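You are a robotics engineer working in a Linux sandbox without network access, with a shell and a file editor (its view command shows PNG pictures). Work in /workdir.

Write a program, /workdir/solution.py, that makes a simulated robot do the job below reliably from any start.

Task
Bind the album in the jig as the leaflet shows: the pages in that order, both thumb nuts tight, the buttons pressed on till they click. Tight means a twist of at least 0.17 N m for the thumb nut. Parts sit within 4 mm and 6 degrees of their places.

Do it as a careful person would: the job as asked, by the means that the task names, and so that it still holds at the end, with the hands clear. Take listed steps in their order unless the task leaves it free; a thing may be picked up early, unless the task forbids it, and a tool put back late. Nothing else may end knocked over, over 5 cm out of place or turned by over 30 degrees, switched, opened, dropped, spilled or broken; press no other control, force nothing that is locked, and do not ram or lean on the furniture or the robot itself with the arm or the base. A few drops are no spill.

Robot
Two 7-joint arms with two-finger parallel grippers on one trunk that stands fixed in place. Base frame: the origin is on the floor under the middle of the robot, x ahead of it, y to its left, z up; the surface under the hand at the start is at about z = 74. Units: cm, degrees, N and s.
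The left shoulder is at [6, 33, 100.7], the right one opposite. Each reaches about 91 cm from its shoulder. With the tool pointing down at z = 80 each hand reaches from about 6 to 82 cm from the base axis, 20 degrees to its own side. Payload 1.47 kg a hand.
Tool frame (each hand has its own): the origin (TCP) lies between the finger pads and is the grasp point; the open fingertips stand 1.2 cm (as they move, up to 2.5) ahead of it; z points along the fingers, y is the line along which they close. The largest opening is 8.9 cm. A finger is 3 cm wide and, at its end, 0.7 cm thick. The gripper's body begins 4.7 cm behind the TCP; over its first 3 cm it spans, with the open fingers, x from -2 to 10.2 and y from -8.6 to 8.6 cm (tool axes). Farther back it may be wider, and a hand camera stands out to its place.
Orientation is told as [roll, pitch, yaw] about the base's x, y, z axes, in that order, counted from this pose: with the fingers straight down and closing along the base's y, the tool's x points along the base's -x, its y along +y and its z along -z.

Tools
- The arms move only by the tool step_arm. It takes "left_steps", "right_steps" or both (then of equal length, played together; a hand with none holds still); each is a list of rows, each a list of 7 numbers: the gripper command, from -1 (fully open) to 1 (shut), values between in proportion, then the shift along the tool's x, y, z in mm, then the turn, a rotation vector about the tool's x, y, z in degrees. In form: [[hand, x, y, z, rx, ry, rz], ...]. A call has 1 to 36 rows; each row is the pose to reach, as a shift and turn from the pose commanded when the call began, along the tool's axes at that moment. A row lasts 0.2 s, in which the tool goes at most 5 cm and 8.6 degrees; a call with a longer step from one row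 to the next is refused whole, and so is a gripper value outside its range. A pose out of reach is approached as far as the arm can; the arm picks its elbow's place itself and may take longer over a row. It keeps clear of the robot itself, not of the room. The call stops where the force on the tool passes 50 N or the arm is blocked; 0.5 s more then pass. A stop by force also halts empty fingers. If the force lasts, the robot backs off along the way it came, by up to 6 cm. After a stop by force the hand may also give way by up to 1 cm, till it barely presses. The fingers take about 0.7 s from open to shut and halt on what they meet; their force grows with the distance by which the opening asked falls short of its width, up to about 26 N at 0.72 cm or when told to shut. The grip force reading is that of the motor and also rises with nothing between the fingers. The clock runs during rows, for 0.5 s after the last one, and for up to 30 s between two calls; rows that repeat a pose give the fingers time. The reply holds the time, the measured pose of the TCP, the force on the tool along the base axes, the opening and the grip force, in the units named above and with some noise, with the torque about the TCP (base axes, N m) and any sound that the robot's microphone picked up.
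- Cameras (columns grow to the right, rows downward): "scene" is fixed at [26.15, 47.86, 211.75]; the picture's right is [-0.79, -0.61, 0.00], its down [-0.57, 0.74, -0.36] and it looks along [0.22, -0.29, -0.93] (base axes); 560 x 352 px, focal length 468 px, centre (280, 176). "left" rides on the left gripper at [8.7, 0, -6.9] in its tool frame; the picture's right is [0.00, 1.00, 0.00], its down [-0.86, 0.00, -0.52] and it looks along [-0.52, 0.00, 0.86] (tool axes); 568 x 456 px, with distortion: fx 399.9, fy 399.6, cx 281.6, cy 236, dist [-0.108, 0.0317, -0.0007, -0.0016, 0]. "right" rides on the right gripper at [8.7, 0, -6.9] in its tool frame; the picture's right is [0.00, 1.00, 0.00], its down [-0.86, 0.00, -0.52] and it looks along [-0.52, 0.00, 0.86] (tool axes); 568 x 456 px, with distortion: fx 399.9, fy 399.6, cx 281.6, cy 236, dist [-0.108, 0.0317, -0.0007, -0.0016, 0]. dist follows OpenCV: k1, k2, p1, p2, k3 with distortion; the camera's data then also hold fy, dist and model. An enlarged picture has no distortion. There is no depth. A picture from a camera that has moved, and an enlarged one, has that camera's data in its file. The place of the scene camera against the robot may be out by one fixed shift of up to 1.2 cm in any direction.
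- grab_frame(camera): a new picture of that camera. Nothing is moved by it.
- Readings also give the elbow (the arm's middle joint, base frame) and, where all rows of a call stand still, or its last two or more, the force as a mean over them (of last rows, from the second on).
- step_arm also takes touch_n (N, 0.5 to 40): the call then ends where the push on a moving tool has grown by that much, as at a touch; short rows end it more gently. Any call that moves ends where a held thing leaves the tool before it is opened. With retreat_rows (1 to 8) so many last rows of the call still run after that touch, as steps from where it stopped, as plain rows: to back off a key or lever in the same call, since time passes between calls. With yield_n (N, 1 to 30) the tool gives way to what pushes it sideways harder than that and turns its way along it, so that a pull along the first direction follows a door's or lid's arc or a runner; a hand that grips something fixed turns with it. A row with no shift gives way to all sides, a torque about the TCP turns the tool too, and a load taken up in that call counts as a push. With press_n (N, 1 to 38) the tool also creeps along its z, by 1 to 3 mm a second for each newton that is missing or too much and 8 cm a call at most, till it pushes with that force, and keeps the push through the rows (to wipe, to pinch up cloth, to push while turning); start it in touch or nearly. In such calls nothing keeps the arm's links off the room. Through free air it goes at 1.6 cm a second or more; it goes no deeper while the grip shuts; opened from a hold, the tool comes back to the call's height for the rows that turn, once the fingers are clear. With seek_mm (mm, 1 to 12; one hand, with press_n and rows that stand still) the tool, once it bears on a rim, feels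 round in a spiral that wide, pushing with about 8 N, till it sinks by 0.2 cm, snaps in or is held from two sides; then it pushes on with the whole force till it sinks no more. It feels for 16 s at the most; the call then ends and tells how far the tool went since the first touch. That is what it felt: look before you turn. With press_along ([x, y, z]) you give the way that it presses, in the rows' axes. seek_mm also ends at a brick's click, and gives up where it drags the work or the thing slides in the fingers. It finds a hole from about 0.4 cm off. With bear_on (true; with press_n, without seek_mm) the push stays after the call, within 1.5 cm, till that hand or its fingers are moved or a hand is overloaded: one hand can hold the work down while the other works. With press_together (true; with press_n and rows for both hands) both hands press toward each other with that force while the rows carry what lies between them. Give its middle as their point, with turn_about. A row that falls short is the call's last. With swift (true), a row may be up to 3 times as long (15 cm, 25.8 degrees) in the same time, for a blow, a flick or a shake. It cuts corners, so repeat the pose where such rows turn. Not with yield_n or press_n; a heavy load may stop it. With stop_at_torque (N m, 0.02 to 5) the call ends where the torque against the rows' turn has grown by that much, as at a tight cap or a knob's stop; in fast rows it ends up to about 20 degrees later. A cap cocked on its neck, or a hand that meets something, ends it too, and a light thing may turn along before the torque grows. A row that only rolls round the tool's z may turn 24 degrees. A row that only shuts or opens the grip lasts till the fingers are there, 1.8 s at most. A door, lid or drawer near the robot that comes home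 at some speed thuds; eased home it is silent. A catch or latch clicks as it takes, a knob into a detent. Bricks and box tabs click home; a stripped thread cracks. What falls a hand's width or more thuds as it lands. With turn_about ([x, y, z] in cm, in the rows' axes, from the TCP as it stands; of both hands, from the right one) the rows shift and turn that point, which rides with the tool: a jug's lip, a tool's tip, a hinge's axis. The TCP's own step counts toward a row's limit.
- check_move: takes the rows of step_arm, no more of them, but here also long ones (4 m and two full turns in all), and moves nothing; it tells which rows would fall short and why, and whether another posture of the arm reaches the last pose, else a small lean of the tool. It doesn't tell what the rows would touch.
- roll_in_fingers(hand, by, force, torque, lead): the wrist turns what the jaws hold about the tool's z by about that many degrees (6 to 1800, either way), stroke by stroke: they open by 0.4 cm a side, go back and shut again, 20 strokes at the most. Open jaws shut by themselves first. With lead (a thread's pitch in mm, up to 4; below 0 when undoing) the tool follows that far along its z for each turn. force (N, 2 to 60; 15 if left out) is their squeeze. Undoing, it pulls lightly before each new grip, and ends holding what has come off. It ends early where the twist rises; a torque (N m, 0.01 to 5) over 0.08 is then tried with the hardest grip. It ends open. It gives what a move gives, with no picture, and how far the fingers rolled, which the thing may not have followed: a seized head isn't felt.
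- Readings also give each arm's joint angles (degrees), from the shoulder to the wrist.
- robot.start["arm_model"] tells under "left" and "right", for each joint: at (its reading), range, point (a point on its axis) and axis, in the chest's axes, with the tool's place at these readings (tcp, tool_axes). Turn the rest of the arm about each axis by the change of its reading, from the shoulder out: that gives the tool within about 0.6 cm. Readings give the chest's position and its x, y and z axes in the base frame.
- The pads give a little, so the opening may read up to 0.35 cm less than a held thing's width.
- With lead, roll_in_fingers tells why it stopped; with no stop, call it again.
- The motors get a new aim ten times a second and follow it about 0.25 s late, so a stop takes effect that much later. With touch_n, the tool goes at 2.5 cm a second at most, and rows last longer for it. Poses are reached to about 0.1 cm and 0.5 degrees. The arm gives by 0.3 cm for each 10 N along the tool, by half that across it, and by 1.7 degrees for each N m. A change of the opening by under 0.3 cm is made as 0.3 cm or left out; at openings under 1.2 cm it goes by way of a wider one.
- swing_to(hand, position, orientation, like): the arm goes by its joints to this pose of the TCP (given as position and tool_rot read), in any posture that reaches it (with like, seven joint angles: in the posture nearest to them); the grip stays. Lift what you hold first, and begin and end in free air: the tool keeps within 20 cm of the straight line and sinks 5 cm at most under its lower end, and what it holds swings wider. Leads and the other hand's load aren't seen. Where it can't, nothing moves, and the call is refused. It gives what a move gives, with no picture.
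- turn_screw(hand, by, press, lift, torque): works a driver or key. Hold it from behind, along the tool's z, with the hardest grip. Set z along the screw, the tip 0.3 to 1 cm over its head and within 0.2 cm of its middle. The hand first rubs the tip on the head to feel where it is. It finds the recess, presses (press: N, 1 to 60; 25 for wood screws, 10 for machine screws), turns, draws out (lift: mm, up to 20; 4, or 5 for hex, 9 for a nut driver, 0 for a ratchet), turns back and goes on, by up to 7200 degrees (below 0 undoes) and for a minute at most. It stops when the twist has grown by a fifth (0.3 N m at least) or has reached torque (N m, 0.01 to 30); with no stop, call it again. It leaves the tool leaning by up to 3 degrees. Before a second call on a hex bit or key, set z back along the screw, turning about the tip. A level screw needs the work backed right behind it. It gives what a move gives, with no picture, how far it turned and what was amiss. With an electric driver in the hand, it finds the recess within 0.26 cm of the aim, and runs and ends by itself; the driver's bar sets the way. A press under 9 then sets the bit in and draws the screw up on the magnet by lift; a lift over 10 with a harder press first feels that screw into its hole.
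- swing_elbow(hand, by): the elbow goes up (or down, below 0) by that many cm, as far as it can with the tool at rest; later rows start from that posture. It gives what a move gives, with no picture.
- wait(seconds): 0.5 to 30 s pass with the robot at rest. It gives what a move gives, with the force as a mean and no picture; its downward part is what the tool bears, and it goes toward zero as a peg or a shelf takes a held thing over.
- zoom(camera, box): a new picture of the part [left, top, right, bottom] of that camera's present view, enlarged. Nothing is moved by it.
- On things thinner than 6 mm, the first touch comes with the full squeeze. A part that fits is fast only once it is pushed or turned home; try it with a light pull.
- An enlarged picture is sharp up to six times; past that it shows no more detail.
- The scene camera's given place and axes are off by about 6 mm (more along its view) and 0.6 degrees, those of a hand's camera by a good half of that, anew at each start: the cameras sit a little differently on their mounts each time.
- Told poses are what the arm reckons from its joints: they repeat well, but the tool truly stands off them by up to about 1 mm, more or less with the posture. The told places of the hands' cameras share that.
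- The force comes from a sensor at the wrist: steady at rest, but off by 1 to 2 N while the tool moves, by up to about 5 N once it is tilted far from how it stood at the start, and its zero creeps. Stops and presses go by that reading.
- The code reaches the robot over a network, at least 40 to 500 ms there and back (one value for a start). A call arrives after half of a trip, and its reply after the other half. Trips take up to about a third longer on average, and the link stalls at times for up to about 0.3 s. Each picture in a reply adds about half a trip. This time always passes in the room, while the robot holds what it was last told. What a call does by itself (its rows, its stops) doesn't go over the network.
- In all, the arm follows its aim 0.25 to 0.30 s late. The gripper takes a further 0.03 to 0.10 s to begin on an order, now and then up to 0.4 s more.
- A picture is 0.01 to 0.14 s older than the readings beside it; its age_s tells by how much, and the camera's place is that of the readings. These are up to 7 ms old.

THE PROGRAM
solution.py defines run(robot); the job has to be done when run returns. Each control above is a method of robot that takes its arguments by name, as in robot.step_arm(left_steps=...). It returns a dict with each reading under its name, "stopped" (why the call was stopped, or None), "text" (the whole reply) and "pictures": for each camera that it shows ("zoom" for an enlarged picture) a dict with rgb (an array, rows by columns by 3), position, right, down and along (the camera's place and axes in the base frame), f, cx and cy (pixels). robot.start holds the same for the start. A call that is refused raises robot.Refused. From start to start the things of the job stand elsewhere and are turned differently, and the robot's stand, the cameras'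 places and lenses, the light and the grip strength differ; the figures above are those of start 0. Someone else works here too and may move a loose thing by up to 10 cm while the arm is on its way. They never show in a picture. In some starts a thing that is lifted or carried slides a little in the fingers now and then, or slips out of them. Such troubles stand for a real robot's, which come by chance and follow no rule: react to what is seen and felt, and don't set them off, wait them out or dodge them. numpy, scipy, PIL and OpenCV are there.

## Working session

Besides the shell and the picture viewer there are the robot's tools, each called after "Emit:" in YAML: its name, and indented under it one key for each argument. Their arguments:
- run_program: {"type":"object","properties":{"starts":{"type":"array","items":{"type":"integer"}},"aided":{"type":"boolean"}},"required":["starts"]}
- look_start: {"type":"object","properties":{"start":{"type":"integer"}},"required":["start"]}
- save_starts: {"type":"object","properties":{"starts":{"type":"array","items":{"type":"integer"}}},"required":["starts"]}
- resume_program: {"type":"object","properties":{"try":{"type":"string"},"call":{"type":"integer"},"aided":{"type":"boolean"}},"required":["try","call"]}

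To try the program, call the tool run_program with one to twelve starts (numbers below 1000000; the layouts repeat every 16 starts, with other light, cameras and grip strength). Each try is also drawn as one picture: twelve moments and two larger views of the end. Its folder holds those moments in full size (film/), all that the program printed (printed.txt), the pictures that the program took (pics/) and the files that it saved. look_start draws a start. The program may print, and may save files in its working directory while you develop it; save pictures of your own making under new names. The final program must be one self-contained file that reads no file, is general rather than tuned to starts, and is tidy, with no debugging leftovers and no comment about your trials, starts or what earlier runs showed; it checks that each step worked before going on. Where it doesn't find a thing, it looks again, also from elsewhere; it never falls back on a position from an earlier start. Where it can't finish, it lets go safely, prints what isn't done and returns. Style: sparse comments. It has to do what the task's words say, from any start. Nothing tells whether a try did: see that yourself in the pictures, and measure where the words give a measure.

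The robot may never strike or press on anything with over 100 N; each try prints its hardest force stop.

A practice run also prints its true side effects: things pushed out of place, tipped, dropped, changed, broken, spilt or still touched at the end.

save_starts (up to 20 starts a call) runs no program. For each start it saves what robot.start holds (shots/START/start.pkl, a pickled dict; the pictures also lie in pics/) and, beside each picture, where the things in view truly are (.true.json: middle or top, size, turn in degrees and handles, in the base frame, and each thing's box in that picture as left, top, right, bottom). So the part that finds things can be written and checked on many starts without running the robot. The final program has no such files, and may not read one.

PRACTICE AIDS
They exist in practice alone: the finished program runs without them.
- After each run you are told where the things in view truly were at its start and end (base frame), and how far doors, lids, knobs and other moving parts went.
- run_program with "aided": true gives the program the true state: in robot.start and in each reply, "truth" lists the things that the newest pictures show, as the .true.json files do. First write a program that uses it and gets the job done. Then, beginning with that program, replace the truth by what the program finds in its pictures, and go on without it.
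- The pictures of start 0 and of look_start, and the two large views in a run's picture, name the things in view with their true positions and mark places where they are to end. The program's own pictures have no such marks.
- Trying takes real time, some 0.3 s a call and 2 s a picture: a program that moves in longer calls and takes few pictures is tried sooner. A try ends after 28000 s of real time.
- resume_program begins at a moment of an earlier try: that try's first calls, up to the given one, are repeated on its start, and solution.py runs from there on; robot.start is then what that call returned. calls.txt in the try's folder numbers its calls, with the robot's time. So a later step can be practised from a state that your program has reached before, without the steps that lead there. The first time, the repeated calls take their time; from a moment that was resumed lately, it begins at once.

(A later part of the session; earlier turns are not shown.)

```bash
cd /workdir && ls && wc -l src/*.py && cat build.sh && cat src/d_task.py
```

```text
base.py
build.sh
data
exp.py
geo.py
pics
runs
shots
solution.py
src
src_old1
src_old2
src_old3
src_old4
src_old5
start0
tmp
   89 src/a_head.py
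  500 src/b_vision.py
  197 src/c_arm.py
  649 src/d_task.py
  137 src/z_dev.py
 1572 total
#!/bin/sh
cd /workdir
if [ "$1" = final ]; then cat src/a_head.py src/b_vision.py src/c_arm.py src/d_task.py > solution.py
else cat src/a_head.py src/b_vision.py src/c_arm.py src/d_task.py $1 src/z_dev.py > solution.py; fi
python3 -c "import ast;ast.parse(open('/workdir/solution.py').read())" && wc -l solution.py


# The job

SURVEY = [(62, -20), (62, 6), (62, 34)]
WIDER = [(66, 46), (66, 20), (66, -6), (66, -32), (46, 46), (46, 20), (46, -6), (46, -32), (34, 6)]


def leaflet():
    """The parts in their order, each with the poses that it may take in the back cover's frame."""
    steps, z = [(BACK, [np.eye(4)])], BACK.thickness
    for sheet in PAGES + [FRONT]:
        steps += [(SPACER, [flat(POST_X, 0, z, yaw) for yaw in (90, -90)]), (sheet, [shift(z=z + SPACER.height)])]
        z += SPACER.height + sheet.thickness
    steps += [(NUT, [flat(POST_X, y, z, yaw) for yaw in range(0, 360, 30)]) for y in (-POST_Y, POST_Y)]
    return steps + [(button, [flat(STUD_X, y, z, yaw) for yaw in (90, -90)]) for button, y in zip(BUTTONS, (-3, 0, 3))]


def seats_in_reach(arm, album, part, seats):
    return [seat for seat in seats if arm.can(album @ seat @ part.grasp(), POST_TOP + 2 - seat[2, 3])]


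def handiest(arm, album, part, seats):
    return min(seats_in_reach(arm, album, part, seats) or seats, key=lambda seat: abs(arm.winding(album @ seat @ DOWN)))


class Stuck(Exception):
    """A step could not be done."""


class Amiss(Exception):
    """This try has failed: the part has to be put down or looked for, and taken anew."""


class Binder:
    def __init__(self, robot):
        self.robot = robot
        self.arms = [Arm(robot, side) for side in ('left', 'right')]
        self.arm = None
        self.table = 74.0
        self.places, self.fitted = {}, []
        # The back cover's place: as first measured, and as the last close look showed it.
        self.anchor = self.album = None
        self.adrift = self.jolted = False
        self.begin(None, [np.eye(4)])

    def begin(self, part, seats):
        self.part, self.seats, self.stack = part, seats, seats[0][2, 3]
        self.spot, self.lost, self.tries = None, False, 0
        self.bumps, self.false_alarms = [], []

    # Getting about

    def transfer(self, arm, T):
        T, high = arm.within_reach(T, 0.3), self.table + 16
        if gap(arm.aim, T) > 8 or abs(arm.joints[2]) > 45:
            if arm.aim[2, 3] < high - 0.5:
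                arm.rise(high - arm.aim[2, 3])
            arm.swing(arm.within_reach(shift(z=max(0, high - T[2, 3])) @ T, 1.0))
        arm.travel(T, lambda P: self.table + 11)

    def park(self, arm):
        self.transfer(arm, flat(40, 38 * np.sign(arm.shoulder[1]), self.table + 22, 180) @ DOWN)

    def move(self, arm, T):
        """Brings an empty hand to T, with the other one out of the way."""
        for other in self.arms:
            if other is not arm and self.arm in (None, other):
                self.park(other)
        self.arm = arm
        self.transfer(arm, T)

    def skyline(self, T, radius):
        """How high things may stand within this radius of T."""
        x, y = np.abs(apply(inv(self.anchor), T[:3, 3])[:2] - [[0, 0], [POST_X, 0]]).T
        if self.stack and np.hypot(x[1], max(0, y[1] - POST_Y)) < radius + 1.5:
            return JIG_PLATE + POST_TOP + 0.2
        if np.hypot(max(0, x[0] - 7), max(0, y[0] - 4.7)) < radius:
            return max(2.1, JIG_PLATE + self.stack + 0.9)
        return 2.1

    def carry(self, T):
        """Keeps the held part just over whatever is on its way."""
        def floor(P):
            hang = P[2, 3] - self.part.lowest(P @ self.arm.hold)
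            return self.table + self.skyline(P, radius) + 0.8 + hang

        radius = max(self.part.radius, 3) + 1 + abs(self.arm.hold[0, 3])
        self.arm.travel(self.arm.within_reach(T, 0.3), floor)

    # Finding things

    def overlook(self, point, yaw=180):
        arm = self.arms[int(point[1] < 0)]
        T = flat(*point, self.table + 24, yaw) @ DOWN @ turn(y=14)
        arm.opening = arm.span
        self.move(arm, shift(*(point - aimed_at(T @ arm.mount, self.table))) @ T)
        return arm.look()

    def survey(self):
        views = [self.overlook(np.array(point)) for point in SURVEY]
        for part in [JIG, SPACER, NUT] + SHEETS + BUTTONS:
            self.places[part] = distinct([match for view in views for match in detect(view, part, 24, self.table)])

    def unclaimed(self, part, matches):
        """Leaves out the parts of this kind that are fitted or known to lie elsewhere, and repeated false alarms."""
        known = self.places[part] + [T for kind, T in self.fitted if kind is part is NUT]
        return [(support, T) for support, T in matches
                if all(gap(T, P) > 1.7 for P in known) and sum(gap(T, P) < 1.7 for P in self.false_alarms) < 2]

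    def ground(self, part, T):
        """The height of what the part lies on."""
        if part.radius < 3 and T[2, 3] > self.anchor[2, 3] + self.stack - 1.5:
            return self.anchor[2, 3] + self.stack
        return self.table

    def resting(self, view, part, matches):
        """One picture tells a round part's height poorly: moves it onto the album, or drops it if it is in the air."""
        for support, T in matches:
            crown, height = apply(T, [0, 0, part.height]), T[2, 3] - self.anchor[2, 3]
            ray = crown - view.camera[:3, 3]
            lift = ray * max(0, self.stack - height) / ray[2]
            if np.all(np.abs(apply(inv(self.anchor), crown + lift)[:2]) < [7.0, 4.7]):
                yield support, shift(*lift) @ T
            elif abs(height) < 1.4:
                yield support, T

    def identify(self, view, part, near, find):
        """The posture and pose of the best match that find gives, if there is one."""
        matches = []
        for posture in part.postures if self.lost else [part]:
            found = find(posture) if part.period else self.resting(view, posture, find(posture))
            matches += [(support - 0.01 * gap(T, near) + 0.05 * (posture is self.part), posture, T)
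                        for support, T in self.unclaimed(part, found)]
        return matches and strongest(matches)[1:]

    def search(self, part, near):
        """Looks round the place where the part was last, and then over the whole table."""
        def lying(posture):
            return self.unclaimed(part, detect(view, posture, 24, self.table))

        def fallen(posture):
            matches = lying(posture)
            return matches if matches and part.period else matches + hunt(view, posture, near[:2, 3], self.table)

        self.lost = near is not None or not self.places[part]
        for yaw in np.roll([180, 240, 120], self.tries - 1) if near is not None else ():
            view = self.overlook(near[:2, 3], yaw)
            if found := self.identify(view, part, near, fallen):
                return found
        if self.places[part]:
            return part, self.places[part].pop(0)
        for point in SURVEY + WIDER:
            view = self.overlook(np.array(point))
            if found := self.identify(view, part, shift(*point), lying):
                return found
        if self.false_alarms:
            self.false_alarms = []
            raise Amiss
        raise Stuck('the %s was not found' % part.name)

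    def recognise(self, view, part, T):
        """The part's posture and pose if this picture shows it at T or close by."""
        def find(posture):
            support, seen = sight(view, posture, T, self.ground(part, T))
            likely = support > posture.sure - 0.1 * (tilt_of(seen) > 10) and posture.looks_right(view, seen)
            matches = [(support, seen)] if likely else []
            if not (likely and support > 0.8):
                matches += self.unclaimed(part, detect(view, posture, 14, self.ground(part, T)))
            if not matches and self.lost and posture is self.part:
                return hunt(view, posture, T[:2, 3], self.table)
            return matches

        return self.identify(view, part, T, find)

    # Getting ready

    def free_spot(self, yaw=180):
        return flat(self.anchor[0, 3] - 21, self.anchor[1, 3], self.table, yaw)

    def feel_table(self, arm):
        arm.opening = 2.0
        T = shift(z=fingertip(arm.opening)) @ self.free_spot() @ DOWN
        self.move(arm, shift(z=1.2) @ T)
        if not arm.play(arm.line(arm.aim, shift(z=-1.2) @ T, 0.1), touch_n=2):
            self.table = arm.pose[2, 3] - fingertip(arm.width)

    def calibrate(self, arm):
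        """Corrects the camera's mount from three looks at a sheet, with the hand rolled between them."""
        def misfit(p):
            for view in views:
                view.camera = view.tool @ nudged(arm.mount, p[:6])
            points = apply(flat(*p[6:8], self.table + TRAY, p[8]), marks)
            return np.r_[np.ravel([view.project(points) - seen for view, seen in zip(views, pixels)]), p[:6] / 0.4]

        marks = np.array([[x, y, 0.25] for x in (-7, 0, 7) for y in (-4.7, 4.7)])
        sheets = [(part, T) for part in SHEETS[1:] for T in self.places[part][:1]]
        arm.opening = arm.span
        for part, T in 2 * sorted(sheets, key=lambda sheet: -arm.slack(sheet[1] @ DOWN))[:3]:
            views, pixels = [], []
            for roll in (120, 0, -120):
                self.move(arm, flat(*T[:2, 3], self.table + 12, arm.bearing(T) + 180 + roll) @ DOWN)
                views.append(arm.look())
                planes = [shift(z=z) @ T for z in (-0.6, -0.3, 0, 0.3, 0.6)]
                rough = candidates(views[-1], part, planes, 4, part.cell, 1) or [T]
                support, seen = strongest(settle(views[-1], part, P) for P in rough)
                if support < 0.7:
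                    break
                pixels.append(views[-1].project(apply(seen, marks)))
            else:
                result = least_squares(misfit, np.r_[np.zeros(6), T[:2, 3], yaw_of(T)])
                if np.abs(result.fun).max() < 2.5:
                    arm.mount = nudged(arm.mount, result.x[:6])
                    return
        raise Stuck('the %s camera could not be checked' % arm.side)

    def find_jig(self):
        arm, T = self.arms[0], self.anchor
        for _ in range(3):
            arm.opening = arm.span
            self.move(arm, flat(*T[:2, 3], self.table + 17, arm.bearing(T) + 180) @ DOWN @ shift(-4) @ turn(y=14))
            found = self.recognise(arm.look(), JIG, flat(*T[:2, 3], self.table, yaw_of(T)))
            if found and gap(found[1], T) < 3:
                seen = max(JIG.twins(found[1]), key=lambda P: P[:2, 0] @ self.anchor[:2, 0])
                self.anchor = self.album = flat(*seen[:2, 3], self.table + JIG_PLATE, yaw_of(seen))
                self.adrift = False
                return
            _, T = found or self.search(JIG, None)
        raise Stuck('the jig was not found')

    def awkwardness(self, album):
        """Grows with the steps that an arm can't reach, and with the spine lying away from the robot."""
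        able = [sum(bool(seats_in_reach(arm, album, *step)) for arm in self.arms) for step in leaflet()]
        return sum((100, 1, 0)[count] for count in able) - 6 * album[0, 0]

    def prepare(self):
        self.survey()
        self.anchor = min(JIG.twins(self.search(JIG, None)[1] @ shift(z=JIG_PLATE)), key=self.awkwardness)
        self.places[JIG] = []
        self.feel_table(self.arms[0])
        self.calibrate(self.arms[0])
        self.find_jig()
        self.calibrate(self.arms[1])

    # Taking and putting down

    def obstacles(self):
        """Points on top of the known things, and where the fingers have met something."""
        things = self.fitted + [(JIG, self.anchor @ shift(z=-JIG_PLATE))]
        things += [(part, T) for part, places in self.places.items() for T in places]
        points = [apply(T, part.edges()[:, :3]) for part, T in things]
        if self.fitted:
            points += [apply(self.anchor, arc(POST_X, y, POST_TOP, POST_RADIUS)[:, :3]) for y in (-POST_Y, POST_Y)]
        return np.vstack(points + self.bumps)

    def opening(self):
        return min(self.arm.span, self.part.width + (0.5 if self.bumps else self.part.play))

    def clash(self, tool, points):
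        """How far over this pose the points would stop the hand. It widens from the fingertips upwards."""
        x, y, z = apply(inv(tool), points).T
        over = fingertip(self.opening()) - z - np.maximum(0, np.abs(y) - self.opening() / 2 - 0.9) / 0.45
        return (over * np.clip(4 - 2 * np.abs(x), 0, 1))[np.abs(y) > self.part.width / 2 - 0.1].max(initial=0)

    def screened(self, camera, T):
        """How much of the way from the part at T to the camera leads through the album or close by it."""
        x, y, z = apply(inv(self.anchor), np.linspace(T[:3, 3], camera[:3, 3], 30)).T
        return np.mean((np.abs(x) < 8) & (np.abs(y) < 5.7) & (z < self.stack + 0.5))

    def grasps(self, arm, T):
        """The tool poses in which this arm can take the part at T, each with what it costs."""
        part, tilt, outward = self.part, lean_of(T), turn(z=arm.bearing(T) - yaw_of(T))[:3, 0]
        middle = shift(*apply(T, [0, 0, part.height / 2]))
        # A long part that leans is followed as far as the arm can; the hand leans to reach further.
        for slide, follow in product(part.slides, (1, 0.6, 0.3) if part.period and tilt_of(T) > 2 else (0,)):
            base = shift(*slide * T[:3, 0]) @ middle @ turn(*follow * tilt) @ turn(z=yaw_of(T))
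            base = base @ shift(z=0.015 * (1 - follow) * tilt_of(T) - part.height / 2)
            for lean in range(0, part.most_lean + 1, 3):
                tool = base @ part.grasp(turn(lean * outward[1], -lean * outward[0]))
                if arm.can(tool):
                    askew = lean * (1 + abs(outward[1])) + (1 - follow) * np.degrees(abs(T[2, 1]))
                    cost = askew + 10 * (slide > 0) + 2 * slide + 30 * (0 < follow < 1) + abs(arm.winding(tool)) / 60
                    yield tool, lean + slide > 0, cost
                    break

    def plan_grasp(self, T, change=1000):
        """The best arm, tool pose and pose of the part for taking it at T. change is the cost of changing arms."""
        options, points = [], self.obstacles()
        for arm in self.arms:
            detour = 0 if seats_in_reach(arm, self.anchor, self.part, self.seats) else 20
            for twin in self.part.twins(T):
                for tool, makeshift, cost in self.grasps(arm, twin):
                    cost += max(detour, 25 * makeshift) + change * (arm is not self.arm)
                    cost += 100 * self.clash(tool, points) + 150 * self.screened(shift(z=3) @ tool @ arm.mount, T)
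< truncated lines 324-347 >
... if part.radius < 3 and not low:
                    self.false_alarms.append(before)
                raise Amiss
            self.part, self.spot = found
            best, better, _ = self.plan_grasp(self.spot)
            turned = low and part.period and np.abs(offset(tool, better)[3:]).max() > 15
            if self.part is not part or best is not arm or gap(self.spot, before) > 1.5 or turned:
                return None
            tool = better
            looks.append((view, self.spot))
        return looks

    def take(self):
        """Grips the part. False if it was hard to get at, so that it sits badly in the fingers."""
        looks = None
        for _ in range(4):
            looks = looks or self.approach()
        if not looks:
            raise Amiss
        arm, part, (view, T), level = self.arm, self.part, looks[1], True
        if not part.period:
            tops = [apply(seen, [0, 0, part.height]) for _, seen in looks]
            T = shift(*(crossing([view.camera[:3, 3] for view, _ in looks], tops) - tops[1])) @ T
            z = min(self.ground(part, T) + np.array(part.levels), key=lambda z: abs(z - T[2, 3]))
            level = tilt_of(T) < 8 and abs(T[2, 3] - z) < 0.3
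            if level:
                T = fit(view, part, flat(*T[:2, 3], z, yaw_of(T)), [0.3, 0.3, 0, 0, 0, 0])
        best, tool, T = self.plan_grasp(T)
        if best is not arm:
            raise Amiss
        if np.abs(offset(arm.aim, tool)[3:]).max() > 3:
            arm.travel(shift(z=arm.aim[2, 3] - tool[2, 3]) @ tool, lambda P: 0, touch_n=8)
        height = arm.sink(tool, 0.0, [0.0])
        if height < min(part.height - part.grip_z - 0.2, 0.65) and self.grip():
            arm.hold = inv(arm.pose) @ T
            arm.hold[1, 3] = 0
            miss = part.grasp() @ arm.hold
            if part.period:
                return tilt_of(miss) < 8 and abs(miss[0, 3]) < 1
            return level and tilt_of(miss) < 2 and abs(miss[0, 3]) < 0.5 and height < 0.25
        y, z = part.width / 2 + 0.6, fingertip(arm.opening) - 0.6
        self.bumps.append(apply(tool, [[0, -y, z], [0, y, z]]))
        arm.rise(4)
        if part is SPACER and len(self.bumps) >= 3:
            self.drag(T)
        raise Amiss

    def touch_top(self, T):
        """Sets the shut fingertips on the part at T. True if they got there."""
        top = T @ shift(z=self.part.height + fingertip(0)) @ DOWN
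        self.arm.opening = 0.0
        self.arm.hover(top, 0.9)
        return self.arm.sink(top, -0.4, [0.3, 0.0]) < 0.6

    def drag(self, T):
        """Slides a strip lengthwise, away from the jig, out of a gap that is too narrow for the fingers."""
        arm, way = self.arm, T[:2, 0] * np.sign(T[:2, 0] @ (T[:2, 3] - self.anchor[:2, 3]))
        if self.touch_top(T):
            arm.play(arm.line(arm.aim, shift(*(5 * way)) @ arm.aim, 0.4), press_n=4)
        arm.rise(4)
        self.bumps = []

    def grip(self):
        """Shuts the fingers on the part, and opens them again if they hold something else or nothing."""
        arm, width = self.arm, self.part.width
        arm.set_opening(width - 0.9)
        if abs(arm.width - width) < 0.3:
            arm.held = arm.width
        else:
            arm.set_opening(width + self.part.play)
        return bool(arm.held)

    def release(self):
        self.spot = self.arm.pose @ self.arm.hold
        self.arm.set_opening(self.part.width + 1.0)
        self.arm.rise(6.5)

    def put_down(self, yaw=180):
        """Lays the part on the free spot, where both arms reach it."""
        tool = self.free_spot(yaw) @ self.part.grasp()
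        tool = shift(z=self.table - self.part.lowest(tool @ self.arm.hold)) @ tool
        self.carry(shift(z=2.5) @ tool)
        self.arm.sink(tool, -0.6, [0.3, 0.0], 2.5)
        self.release()
        self.spot = flat(*self.spot[:2, 3], self.table, yaw_of(self.spot) if self.part.radius > 3 else yaw)
        self.bumps = []

    def tip_over(self, foot, middle):
        """Gives the round part that stands at foot, with its middle this high, a quarter turn.
        The hand leans so far that it grips with a corner of its fingers."""
        def tool(z, pitch):
            return foot @ shift(z=z) @ DOWN @ turn(y=pitch) @ corner

        arm, pitches = self.arm, np.linspace(-14, 72, 12)
        corner = shift(1.65 - 0.94 * middle, 0, 0.15 + 0.35 * middle - fingertip(self.part.width))
        arm.arrive(arm.line(arm.aim, tool(3.5, pitches[0]), 2) + [tool(3.5, pitch) for pitch in pitches])
        arm.sink(tool(middle, pitches[-1]), 0.0, [0.0])
        if not self.grip():
            arm.rise(4)
            raise Amiss
        arm.hold = inv(arm.pose) @ foot
        arm.arrive([tool(3.5, pitch) for pitch in pitches[::-1]])
        arm.sink(tool(0, pitches[0]), DISC / 2, [0.6, 1.1], 2.5)
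        arm.set_opening(self.part.width + 1.0)
        arm.rise(3)

    def turn_up(self):
        """Sets a round part down and turns it upright; from its rim it may come to lie upside down instead."""
        yaw = 90 * np.sign(self.arm.shoulder[1])
        self.put_down(yaw)
        if isinstance(self.part, Upturned):
            self.tip_over(self.spot, DISC / 2)
        self.tip_over(self.spot, self.part.proper.radius)
        self.part = self.part.proper

    # Fitting things

    def over_seat(self, seat):
        """The tool's pose with the held part on this seat."""
        return self.album @ seat @ inv(self.arm.hold)

    def look_at_load(self):
        """Measures how the part sits in the fingers. Gives the view."""
        arm, part, view = self.arm, self.part, self.arm.look()
        freedom = [0.3, 0.1, 0.2, 1 if part.radius > 5 else 0.05, 2, 1] if part.period else [0.3, 0.1, 0.02, 0, 0, 0]
        T = view.tool @ arm.hold
        support, seen = best_fit(view, part, T, freedom, [np.eye(4)], 0.3)
        if support < 0.75 and part.period:
            slides = [pose([x, 0, z, 0, pitch, 0])
                      for x in (0, -0.5, 0.5, -1, 1) for z in (0, -0.3) for pitch in (0, -5, 5, -10, 10)]
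            support, seen = best_fit(view, part, T, freedom, slides, 0.3)
        if support < 0.55:
            raise Amiss
        arm.hold = inv(view.tool) @ seen
        if tilt_of(part.grasp() @ arm.hold) > 8 or (not part.period and abs(arm.hold[0, 3]) > 0.17):
            raise Amiss
        return view

    def find_album(self, view, mark, base, freedom):
        """Measures the album by a mark that has the pose base in it."""
        starts = [shift(x, y) for x in (0, -0.2, 0.2) for y in (0, -0.2, 0.2)]
        support, T = best_fit(view, mark, self.anchor @ base, freedom, starts, 0.02)
        if support < 0.45:
            self.adrift = True
            raise Amiss
        self.album = T @ inv(base)

    def find_posts(self, view, foot):
        sides = (np.sign(self.seats[0][1, 3]),) if self.part is NUT else (-1, 1)
        self.find_album(view, Posts(foot, sides), np.eye(4), [0.3, 0.3, 0.03, 0, 0, len(sides) - 1])

    def peek(self, seat, height, back, out=0.0):
        """Holds the part beside its seat, where one picture shows both. Gives it with the part masked out."""
        self.carry(self.album @ shift(-out, 0, height) @ seat @ inv(self.arm.hold) @ shift(-back))
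        view = self.look_at_load()
        T = view.tool @ self.arm.hold
        view.hide(apply(T, self.part.edges(view.eye(T))[:, :3]), 4)
        return view

    def on_seat(self, T, across, height):
        seat, period = self.album @ self.seats[0], self.part.period
        miss, turned = offset(seat, T), period and max(tilt_of(T), abs(wrap(yaw_of(T) - yaw_of(seat), period)))
        return np.hypot(*miss[:2]) < across and abs(miss[2]) < height and turned < (1.5 if self.part is BACK else 4)

    def seated(self, T):
        return self.on_seat(T, 0.35, 0.25 if self.part is BACK else 0.5)

    def check(self, seat):
        """Lets go and looks whether the part sits where it belongs."""
        self.release()
        part, view = self.part, self.arm.look()
        freedom = [0.5, 0.5, 0.3, 2, 2, 2] if part.period else [0.3, 0.3, 0.03, 0, 0, 0]
        support, self.spot = best_fit(view, part, self.album @ seat, freedom, [np.eye(4)], 0.3)
        if support < 0.55 or not self.seated(self.spot):
            raise Amiss

    def lay_back(self, seat):
        self.find_album(self.peek(seat, 4.5, 0.2), JIG, shift(z=-JIG_PLATE), [0.3, 0.3, 0.03, 0, 0, 1])
        self.arm.hover(self.over_seat(seat), 1.1)
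        self.arm.sink(self.over_seat(seat), -0.2, [0.5, 0.0], 4)
        self.check(seat)

    def pass_tips(self, seat, back, out=0.0):
        """Brings the part's holes over the posts and a little way down them."""
        arm, tips = self.arm, POST_TOP - self.stack
        for _ in range(3):
            self.find_posts(self.peek(seat, tips + 1.5, back, out), self.stack)
            arm.hover(self.over_seat(seat), tips + 0.5)
            if arm.sink(self.over_seat(seat), tips - 0.9, [tips, tips - 0.5 * (self.part is NUT)]) < tips - 0.28:
                return
            arm.rise(1)
        raise Amiss

    def thread(self, seat):
        arm, part = self.arm, self.part
        self.pass_tips(seat, *((3.5, 3.0) if part is SPACER else (7.8 - part.grip_x + POST_X,)))
        for attempt in range(6):
            if attempt or part is not SPACER:
                view = self.look_at_load()
                holes = apply(inv(self.album) @ arm.pose @ arm.hold, [0 if part is SPACER else POST_X, 0, 0])[2]
                if holes > POST_TOP - 0.25:
                    raise Amiss
                if holes + part.thickness < POST_TOP - 0.3:
                    self.find_posts(view, holes + part.thickness)
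            if arm.sink(self.over_seat(seat), -0.2, [POST_TOP - THREAD - self.stack, 0.0]) < 0.2:
                break
            arm.rise(0.3)
        self.check(seat)

    def wind(self, T):
        """Turns the nut till it is tight, with the tool ending at T. The hand lags behind and is lowered again."""
        arm = self.arm
        for _ in range(6):
            if arm.roll(1800):
                return True
            arm.set_opening(NUT.width + 1.2)
            arm.sink(flat(*T[:3, 3], yaw_of(arm.aim @ DOWN)) @ DOWN, 0.2, [0.2])
        return False

    def screw_on(self, seat):
        if not self.on_seat(self.arm.pose @ self.arm.hold, 0.4, 1.0):
            self.pass_tips(seat, 5.0)
        tight = self.wind(self.over_seat(seat))
        self.check(seat)
        if not tight:
            self.tighten(self.seats)

    def snug(self):
        """Tightens both nuts once more: drawing one down eases the other."""
        for part, seats in leaflet():
            if part is NUT:
                self.tighten(seats)

    def tighten(self, seats):
        for _ in range(3):
            arm = max(self.arms, key=lambda arm: (bool(seats_in_reach(arm, self.anchor, NUT, seats)), arm is self.arm))
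            T = self.album @ handiest(arm, self.anchor, NUT, seats)
            arm.opening = NUT.width + 1.2
            self.move(arm, shift(z=4) @ T @ NUT.grasp())
            support, seen = best_fit(arm.look(), NUT, T, [0.3, 0.3, 0.03, 0, 0, 0], [np.eye(4)])
            tool = (seen if support > 0.55 else T) @ NUT.grasp()
            tight = arm.sink(tool, 0.1, [0.1]) < 0.4 and self.wind(tool)
            arm.set_opening(NUT.width + 1.2)
            arm.rise(6.5)
            if tight:
                return
        raise Stuck('a thumb nut could not be tightened')

    def press_held(self, T):
        """Presses the button on at T, or else where it sinks deeper round T. True once it has clicked."""
        arm, lowest = self.arm, np.inf
        for at in ((0, 0), (-0.2, 0), (0.2, 0), (0.1, 0.17), (-0.1, -0.17), (-0.1, 0.17), (0.1, -0.17), (0, 0)):
            arm.hover(T @ shift(*at), 0.8)
            height = arm.sink(T @ shift(*at), -0.4, [0.4, 0.1, -0.2])
            if height < lowest - 0.14 and arm.press(20):
                return True
            lowest, self.jolted = min(lowest, height), True
        return False

    def press_on(self, seat):
        arm, cover = self.arm, shift(z=self.stack - FRONT.thickness)
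        self.find_album(self.peek(seat, 2.5, 4), FRONT, cover, [0.3, 0.3, 0.1, 1, 1, 1])
        if self.press_held(self.over_seat(seat)):
            return self.release()
        self.check(seat)
        clicked = self.touch_top(self.spot) and arm.press(26)
        arm.rise(6.5)
        if not clicked:
            raise Amiss

    def fit_part(self):
        neat = self.take()
        arm, part = self.arm, self.part
        if not (part is NUT and self.on_seat(arm.pose @ arm.hold, 0.4, 1.0)):
            arm.rise(1.5)
            if part is not part.proper:
                self.turn_up()
                raise Amiss
            if not (neat and seats_in_reach(arm, self.anchor, part, self.seats)):
                raise Amiss
        way = {BACK: self.lay_back, NUT: self.screw_on}.get(part, self.press_on if part in BUTTONS else self.thread)
        way(handiest(arm, self.anchor, part, self.seats))

    def install(self, part, seats):
        """Tries until the part is on one of its seats."""
        self.begin(part, seats)
        for self.tries in range(14):
            try:
                if self.arm.held:
                    self.put_down()
                    if self.adrift:
                        self.find_jig()
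                else:
                    self.part, self.spot = self.search(part, self.spot)
                if not (part.period and self.seated(self.spot)):
                    self.fit_part()
            except Slipped:
                self.spot = self.arm.pose @ self.arm.hold
            except (Amiss, Blocked):
                continue
            else:
                if part is BACK:
                    self.anchor = self.album = flat(*self.spot[:2, 3], self.anchor[2, 3], yaw_of(self.spot))
                self.fitted.append((part, self.anchor @ seats[0]))
                return
        raise Stuck('the %s could not be fitted' % part.name)

    def clear_off(self):
        if self.arm is not None:
            with suppress(Slipped, Blocked, self.robot.Refused):
                if self.arm.held:
                    self.put_down()
            with suppress(Slipped, Blocked, self.robot.Refused):
                if self.arm.held:
                    self.arm.sink(self.arm.aim, self.table + 2 - self.arm.aim[2, 3], [])
                    self.release()
                self.park(self.arm)


def run(robot):
    binder, steps = Binder(robot), leaflet()
    try:
        binder.prepare()
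        for part, seats in steps:
            if part is BUTTONS[0]:
                binder.snug()
            binder.install(part, seats)
        if binder.jolted:
            binder.snug()
    except (Stuck, Blocked, robot.Refused) as reason:
        print('Stopped: %s. Not fitted: %s.' % (reason, ', '.join(part.name for part, _ in steps[len(binder.fitted):])))
    binder.clear_off()
```

```bash
cd /workdir && sed -n 288,322p src/d_task.py && cat src/a_head.py && cat src/c_arm.py
```

```text
        options, points = [], self.obstacles()
        for arm in self.arms:
            detour = 0 if seats_in_reach(arm, self.anchor, self.part, self.seats) else 20
            for twin in self.part.twins(T):
                for tool, makeshift, cost in self.grasps(arm, twin):
                    cost += max(detour, 25 * makeshift) + change * (arm is not self.arm)
                    cost += 100 * self.clash(tool, points) + 150 * self.screened(shift(z=3) @ tool @ arm.mount, T)
                    options.append((cost, arm, tool, twin))
        if not options:
            raise Stuck('the %s is out of reach' % self.part.name)
        return min(options, key=lambda option: option[0])[1:]

    def approach(self):
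        """Looks at the part from high and low over it. Gives both views with the poses seen in them,
        or nothing if the part lies so differently that the hand has to come anew."""
        part, looks = self.part, []
        arm, tool, _ = self.plan_grasp(self.spot, 0.5)
        higher = 1.5 * (self.tries % 3)
        for low in (False, True):
            if low:
                arm.opening = self.opening()
                arm.travel(arm.within_reach(shift(z=3 + higher) @ tool, 0.3), lambda P, z=arm.aim[2, 3]: z - 0.1,
                           **({'touch_n': 8} if self.tries else {}))
            else:
                arm.opening = arm.span
                height = max(7, self.table + 11 - tool[2, 3]) + higher
                self.move(arm, shift(z=height) @ tool @ shift(0 if part.period else -4))
            view, before = arm.look(), self.spot
            found = self.recognise(view, part.proper, before)
            if not found:
                if part.radius < 3 and not low:
                    self.false_alarms.append(before)
                raise Amiss
            self.part, self.spot = found
            best, better, _ = self.plan_grasp(self.spot)
"""Binds the post-bound album in its jig. Lengths are in cm, angles in degrees, poses are 4 x 4."""
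import re
from contextlib import suppress
from itertools import islice, product

import cv2
import numpy as np
from scipy import fft, ndimage
from scipy.optimize import least_squares
from scipy.spatial.transform import Rotation

DOWN = np.diag([-1.0, 1.0, -1.0, 1.0])


# Poses

def shift(x=0.0, y=0.0, z=0.0):
    T = np.eye(4)
    T[:3, 3] = x, y, z
    return T


def turn(x=0.0, y=0.0, z=0.0):
    T = np.eye(4)
    T[:3, :3] = cv2.Rodrigues(np.radians(np.array([x, y, z], float)))[0]
    return T


def flat(x, y, z, yaw=0.0):
    return shift(x, y, z) @ turn(z=yaw)


def pose(d):
    return shift(*d[:3]) @ turn(*d[3:])


def nudged(T, d):
    """T shifted by d[:3] and turned about its own origin by d[3:], both along the base axes."""
    return shift(*(T[:3, 3] + d[:3])) @ turn(*d[3:]) @ shift(*-T[:3, 3]) @ T


def offset(A, B):
    """The d for which nudged(A, d) is B."""
    spin = Rotation.from_matrix(B[:3, :3] @ A[:3, :3].T).as_rotvec(degrees=True)
    return np.r_[B[:3, 3] - A[:3, 3], spin]


def apply(T, points):
    return np.asarray(points, float) @ T[:3, :3].T + T[:3, 3]


def inv(T):
    return np.linalg.inv(T)


def wrap(angle, period=360.0):
    return (angle + period / 2) % period - period / 2


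def yaw_of(T):
    return np.degrees(np.arctan2(T[1, 0] - T[0, 1], T[0, 0] + T[1, 1]))


def tilt_of(T):
    return np.degrees(np.arccos(np.clip(T[2, 2], -1, 1)))


def lean_of(T):
    return offset(flat(0, 0, 0, yaw_of(T)), T)[3:]


def gap(A, B):
    return np.hypot(*(A[:2, 3] - B[:2, 3]))


def aimed_at(camera, z):
    return camera[:2, 3] + camera[:2, 2] * (z - camera[2, 3]) / camera[2, 2]


def crossing(eyes, points):
    """Where the rays from the eyes through the points pass closest."""
    rays = [(point - eye) / np.linalg.norm(point - eye) for eye, point in zip(eyes, points)]
    across = [np.eye(3) - np.outer(ray, ray) for ray in rays]
    return np.linalg.solve(sum(across), sum(A @ eye for A, eye in zip(across, eyes)))


def fingertip(opening):
    """How far the fingertips stand ahead of the TCP."""
    return np.sqrt(5.25 ** 2 - (opening / 2 - 1) ** 2) - 2.72


# Arms

LAG = 0.17


class Slipped(Exception):
    """The held part has left the fingers."""


class Blocked(Exception):
    """The hand did not get where it was sent."""


class Arm:
    def __init__(self, robot, side):
        self.robot, self.side = robot, side
        self.read(robot.start)
        self.aim = self.pose
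        self.span = self.width
        self.opening = self.span
        self.held, self.hold = 0.0, None
        picture = robot.start['pictures'][side]
        camera = shift(*picture['position'])
        axes = np.array([picture['right'], picture['down'], picture['along']]).T
        camera[:3, :3] = Rotation.from_matrix(axes).as_matrix()
        self.mount = inv(self.pose) @ camera
        model = robot.start['arm_model'][side]
        points, tcp = np.array(model['point']), np.array(model['tcp'])
        axis = np.array(model['tool_axes'])[2]
        self.shoulder = np.array(robot.start['chest position']) + points[0] @ np.array(robot.start['chest axes'])
        self.length = np.linalg.norm(points[3] - points[0]) + np.linalg.norm(points[4] - points[3])
        self.wrist = abs((tcp - points[4]) @ axis), np.linalg.norm(np.cross(tcp - points[4], axis))
        self.sense = np.sign(np.dot(model['axis'][6], -axis))

    def read(self, reply):
        rotation = np.eye(4)
        rotation[:3, :3] = Rotation.from_euler('xyz', reply[self.side + '_tool_rot'], degrees=True).as_matrix()
        self.pose = shift(*reply[self.side + '_position']) @ rotation @ DOWN
        self.width = reply[self.side + '_width']
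        self.force = np.array(reply[self.side + '_ft_force'])
        self.joints = reply[self.side + '_joint angles']
        self.reply = reply
        return reply

    def slack(self, T):
        """How much of the arm's length is left over at this pose."""
        v = T[:3, 3] - self.wrist[0] * T[:3, 2] - self.shoulder
        along = v @ T[:3, 2]
        return self.length - np.hypot(along, np.linalg.norm(v - along * T[:3, 2]) - self.wrist[1])

    def bearing(self, T):
        return np.degrees(np.arctan2(T[1, 3] - self.shoulder[1], T[0, 3] - self.shoulder[0]))

    def winding(self, T):
        """About the angle of the last joint at this pose."""
        return wrap(yaw_of(T @ DOWN) - self.bearing(T) - 180)

    def within_reach(self, T, slack=0.6):
        towards = turn(z=self.bearing(T))[:3, 0]
        for _ in range(200):
            if self.slack(T) >= slack:
                break
            T = shift(*(-0.2 * towards)) @ T
        return T

    def line(self, A, B, step, spin=None):
        a, b = A @ DOWN, B @ DOWN
        spin = wrap(yaw_of(b) - yaw_of(a)) if spin is None else spin
        d = B[:3, 3] - A[:3, 3]
        lean = lean_of(b) - lean_of(a)
        n = int(np.ceil(max(np.linalg.norm(d) / step, (abs(spin) + np.linalg.norm(lean)) / 8.0, 1) - 1e-6))
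        return [shift(*(A[:3, 3] + d * k)) @ turn(*(lean_of(a) + lean * k)) @ turn(z=yaw_of(a) + spin * k) @ DOWN
                for k in np.arange(1, n + 1) / n]

    def spin_to(self, A, B):
        """The turn from A to B that keeps the last joint off its ends."""
        joint = self.sense * self.joints[6]
        now = joint + wrap(self.winding(A) - joint)
        short = wrap(self.winding(B) - now)
        if abs(now + short) < 190 and abs(short) < 45:
            return wrap(yaw_of(B @ DOWN) - yaw_of(A @ DOWN))
        return self.winding(B) - now + self.bearing(B) - self.bearing(A)

    def can(self, T, rise=4.0):
        return self.slack(T) > 0.6 and self.slack(shift(z=rise) @ T) > 0.3 and abs(self.winding(T)) < 173

    def play(self, poses, **options):
        """Goes through the poses. True if nothing stopped the hand."""
        grip = float(np.clip(1 - 2 * self.opening / self.span, -1, 1))
        while poses:
            rows, poses = [], self.line(self.aim, poses[0], 4.4) + poses[1:]
            for T in poses[:36]:
                row = offset(np.eye(4), inv(self.aim) @ T)
                if rows and np.linalg.norm(row[3:]) > 165:
                    break
                rows.append([grip, *(10 * row[:3]), *row[3:]])
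            reply = self.read(self.robot.step_arm(**{self.side + '_steps': np.array(rows).tolist()}, **options))
            self.track([self.aim] + poses[:len(rows)], 'press_n' in options)
            poses = poses[len(rows):]
            if self.width < self.held - 0.4:
                self.held = 0.0
                raise Slipped
            if reply['stopped']:
                return False
        return True

    def track(self, way, pressed):
        """Follows the commanded pose. The arm misses it mostly along its last step, so that part counts least."""
        points = np.array([T[:3, 3] for T in way])
        row = len(way) - 1
        if self.reply['stopped']:
            row = max(1, np.linalg.norm(points - self.pose[:3, 3], axis=1).argmin())
        step = points[row] - points[row - 1]
        along = step / (np.linalg.norm(step) + 1e-9)
        miss = offset(way[row], self.pose)
        lengthwise = np.r_[along * (miss[:3] @ along), 0, 0, 0]
        if pressed or np.abs((miss - lengthwise)[:3]).max() > 0.3 or np.abs(miss[3:]).max() > 1.5:
            self.aim = self.pose
        elif self.reply['stopped']:
            self.aim = nudged(way[row], lengthwise)
        # A large miss right after a move is lag, and a small one at rest is friction: neither is corrected.
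        elif (np.linalg.norm(step) > 0.1) == (np.linalg.norm(miss[:3]) < LAG):
            self.aim = nudged(way[row], 0.5 * miss - 0.3 * lengthwise)
        else:
            self.aim = way[row]

    def catch_up(self):
        if np.linalg.norm(self.aim[:3, 3] - self.pose[:3, 3]) > LAG:
            self.play([self.aim])

    def arrive(self, poses, **options):
        self.play(poses, **options)
        self.catch_up()
        if np.any(np.abs(offset(poses[-1], self.pose)) > [0.6, 0.6, 0.6, 3, 3, 3]):
            raise Blocked('the %s arm was held up' % self.side)

    def sink(self, T, end, wary, touch=3.0):
        """Goes down over T to the height end above it or to a touch, slowly at the wary heights.
        Gives the height reached."""
        height, poses = self.aim[2, 3] - T[2, 3], []
        while height > end or not poses:
            height = max(end, height - (0.15 if any(-0.3 < height - z < 0.6 for z in wary) else 0.45))
            poses.append(shift(z=height) @ T)
        self.play(self.line(self.aim, poses[0], 0.5) + poses[1:], touch_n=touch)
        return self.pose[2, 3] - T[2, 3]

    def hover(self, T, height):
        """Comes to this height over T from straight above."""
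        top = shift(z=height + 0.8) @ T
        self.arrive(self.line(self.aim, top, 1.2) + self.line(top, shift(z=height) @ T, 0.27))

    def rise(self, height):
        top = self.within_reach(shift(z=height) @ self.aim, 0.2)
        self.play(self.line(self.aim, top, 1.0 if self.held else 2.2))

    def set_opening(self, opening):
        self.opening, self.held = min(opening, self.span), 0.0
        self.play([self.aim])

    def travel(self, T, floor, **options):
        """Up, across and down to T. floor(pose) is the least height of the TCP on the way."""
        way = [self.aim] + self.line(self.aim, T, 3.5, self.spin_to(self.aim, T))
        floors = ndimage.grey_dilation([floor(P) for P in way], structure=-2.5 * np.abs(np.arange(-3, 4)))
        way = [self.within_reach(shift(z=max(0, z - P[2, 3])) @ P, 0.3) for P, z in zip(way, floors)]
        self.arrive([P for A, B in zip([self.aim] + way, way + [T]) for P in self.line(A, B, 4.4)], **options)

    def swing(self, T):
        """Goes by the joints, if it can, into the posture with the elbow upright: left alone it drifts outwards."""
        like = [-np.sign(self.shoulder[1]) * self.bearing(T), 0, 0, 110, 0, 70, self.sense * self.winding(T)]
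        angles = Rotation.from_matrix((T @ DOWN)[:3, :3]).as_euler('xyz', degrees=True)
        with suppress(self.robot.Refused):
            if abs(self.reply[self.side + '_elbow'][1] - self.shoulder[1]) > 7:
                self.read(self.robot.swing_elbow(hand=self.side, by=15))
        with suppress(self.robot.Refused):
            self.read(self.robot.swing_to(hand=self.side, position=T[:3, 3].tolist(), orientation=angles.tolist(),
                                          like=[float(angle) for angle in like]))
        self.aim = self.pose

    def roll(self, by):
        """Screws down what is between the fingers. True once it is tight."""
        self.held = 0.0
        reply = self.read(self.robot.roll_in_fingers(hand=self.side, by=by, torque=TWIST, lead=PITCH))
        self.aim, self.opening = self.pose, self.width
        return 'torque' in (reply['stopped'] or '')

    def press(self, force):
        """Pushes down, and a little inwards because the arm gives outwards. True if something clicked."""
        way = -apply(turn(z=self.bearing(self.aim)), [0.3, 0, 1]) @ self.aim[:3, :3]
        self.play([self.aim] * 10, press_n=force, press_along=way.tolist())
        return bool(re.search('snap|click', str(self.reply.get('heard'))))

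    def look(self):
        self.catch_up()
        picture = self.robot.grab_frame(camera=self.side)['pictures'][self.side]
        return View(picture, self.pose, self.mount, self.width)
```

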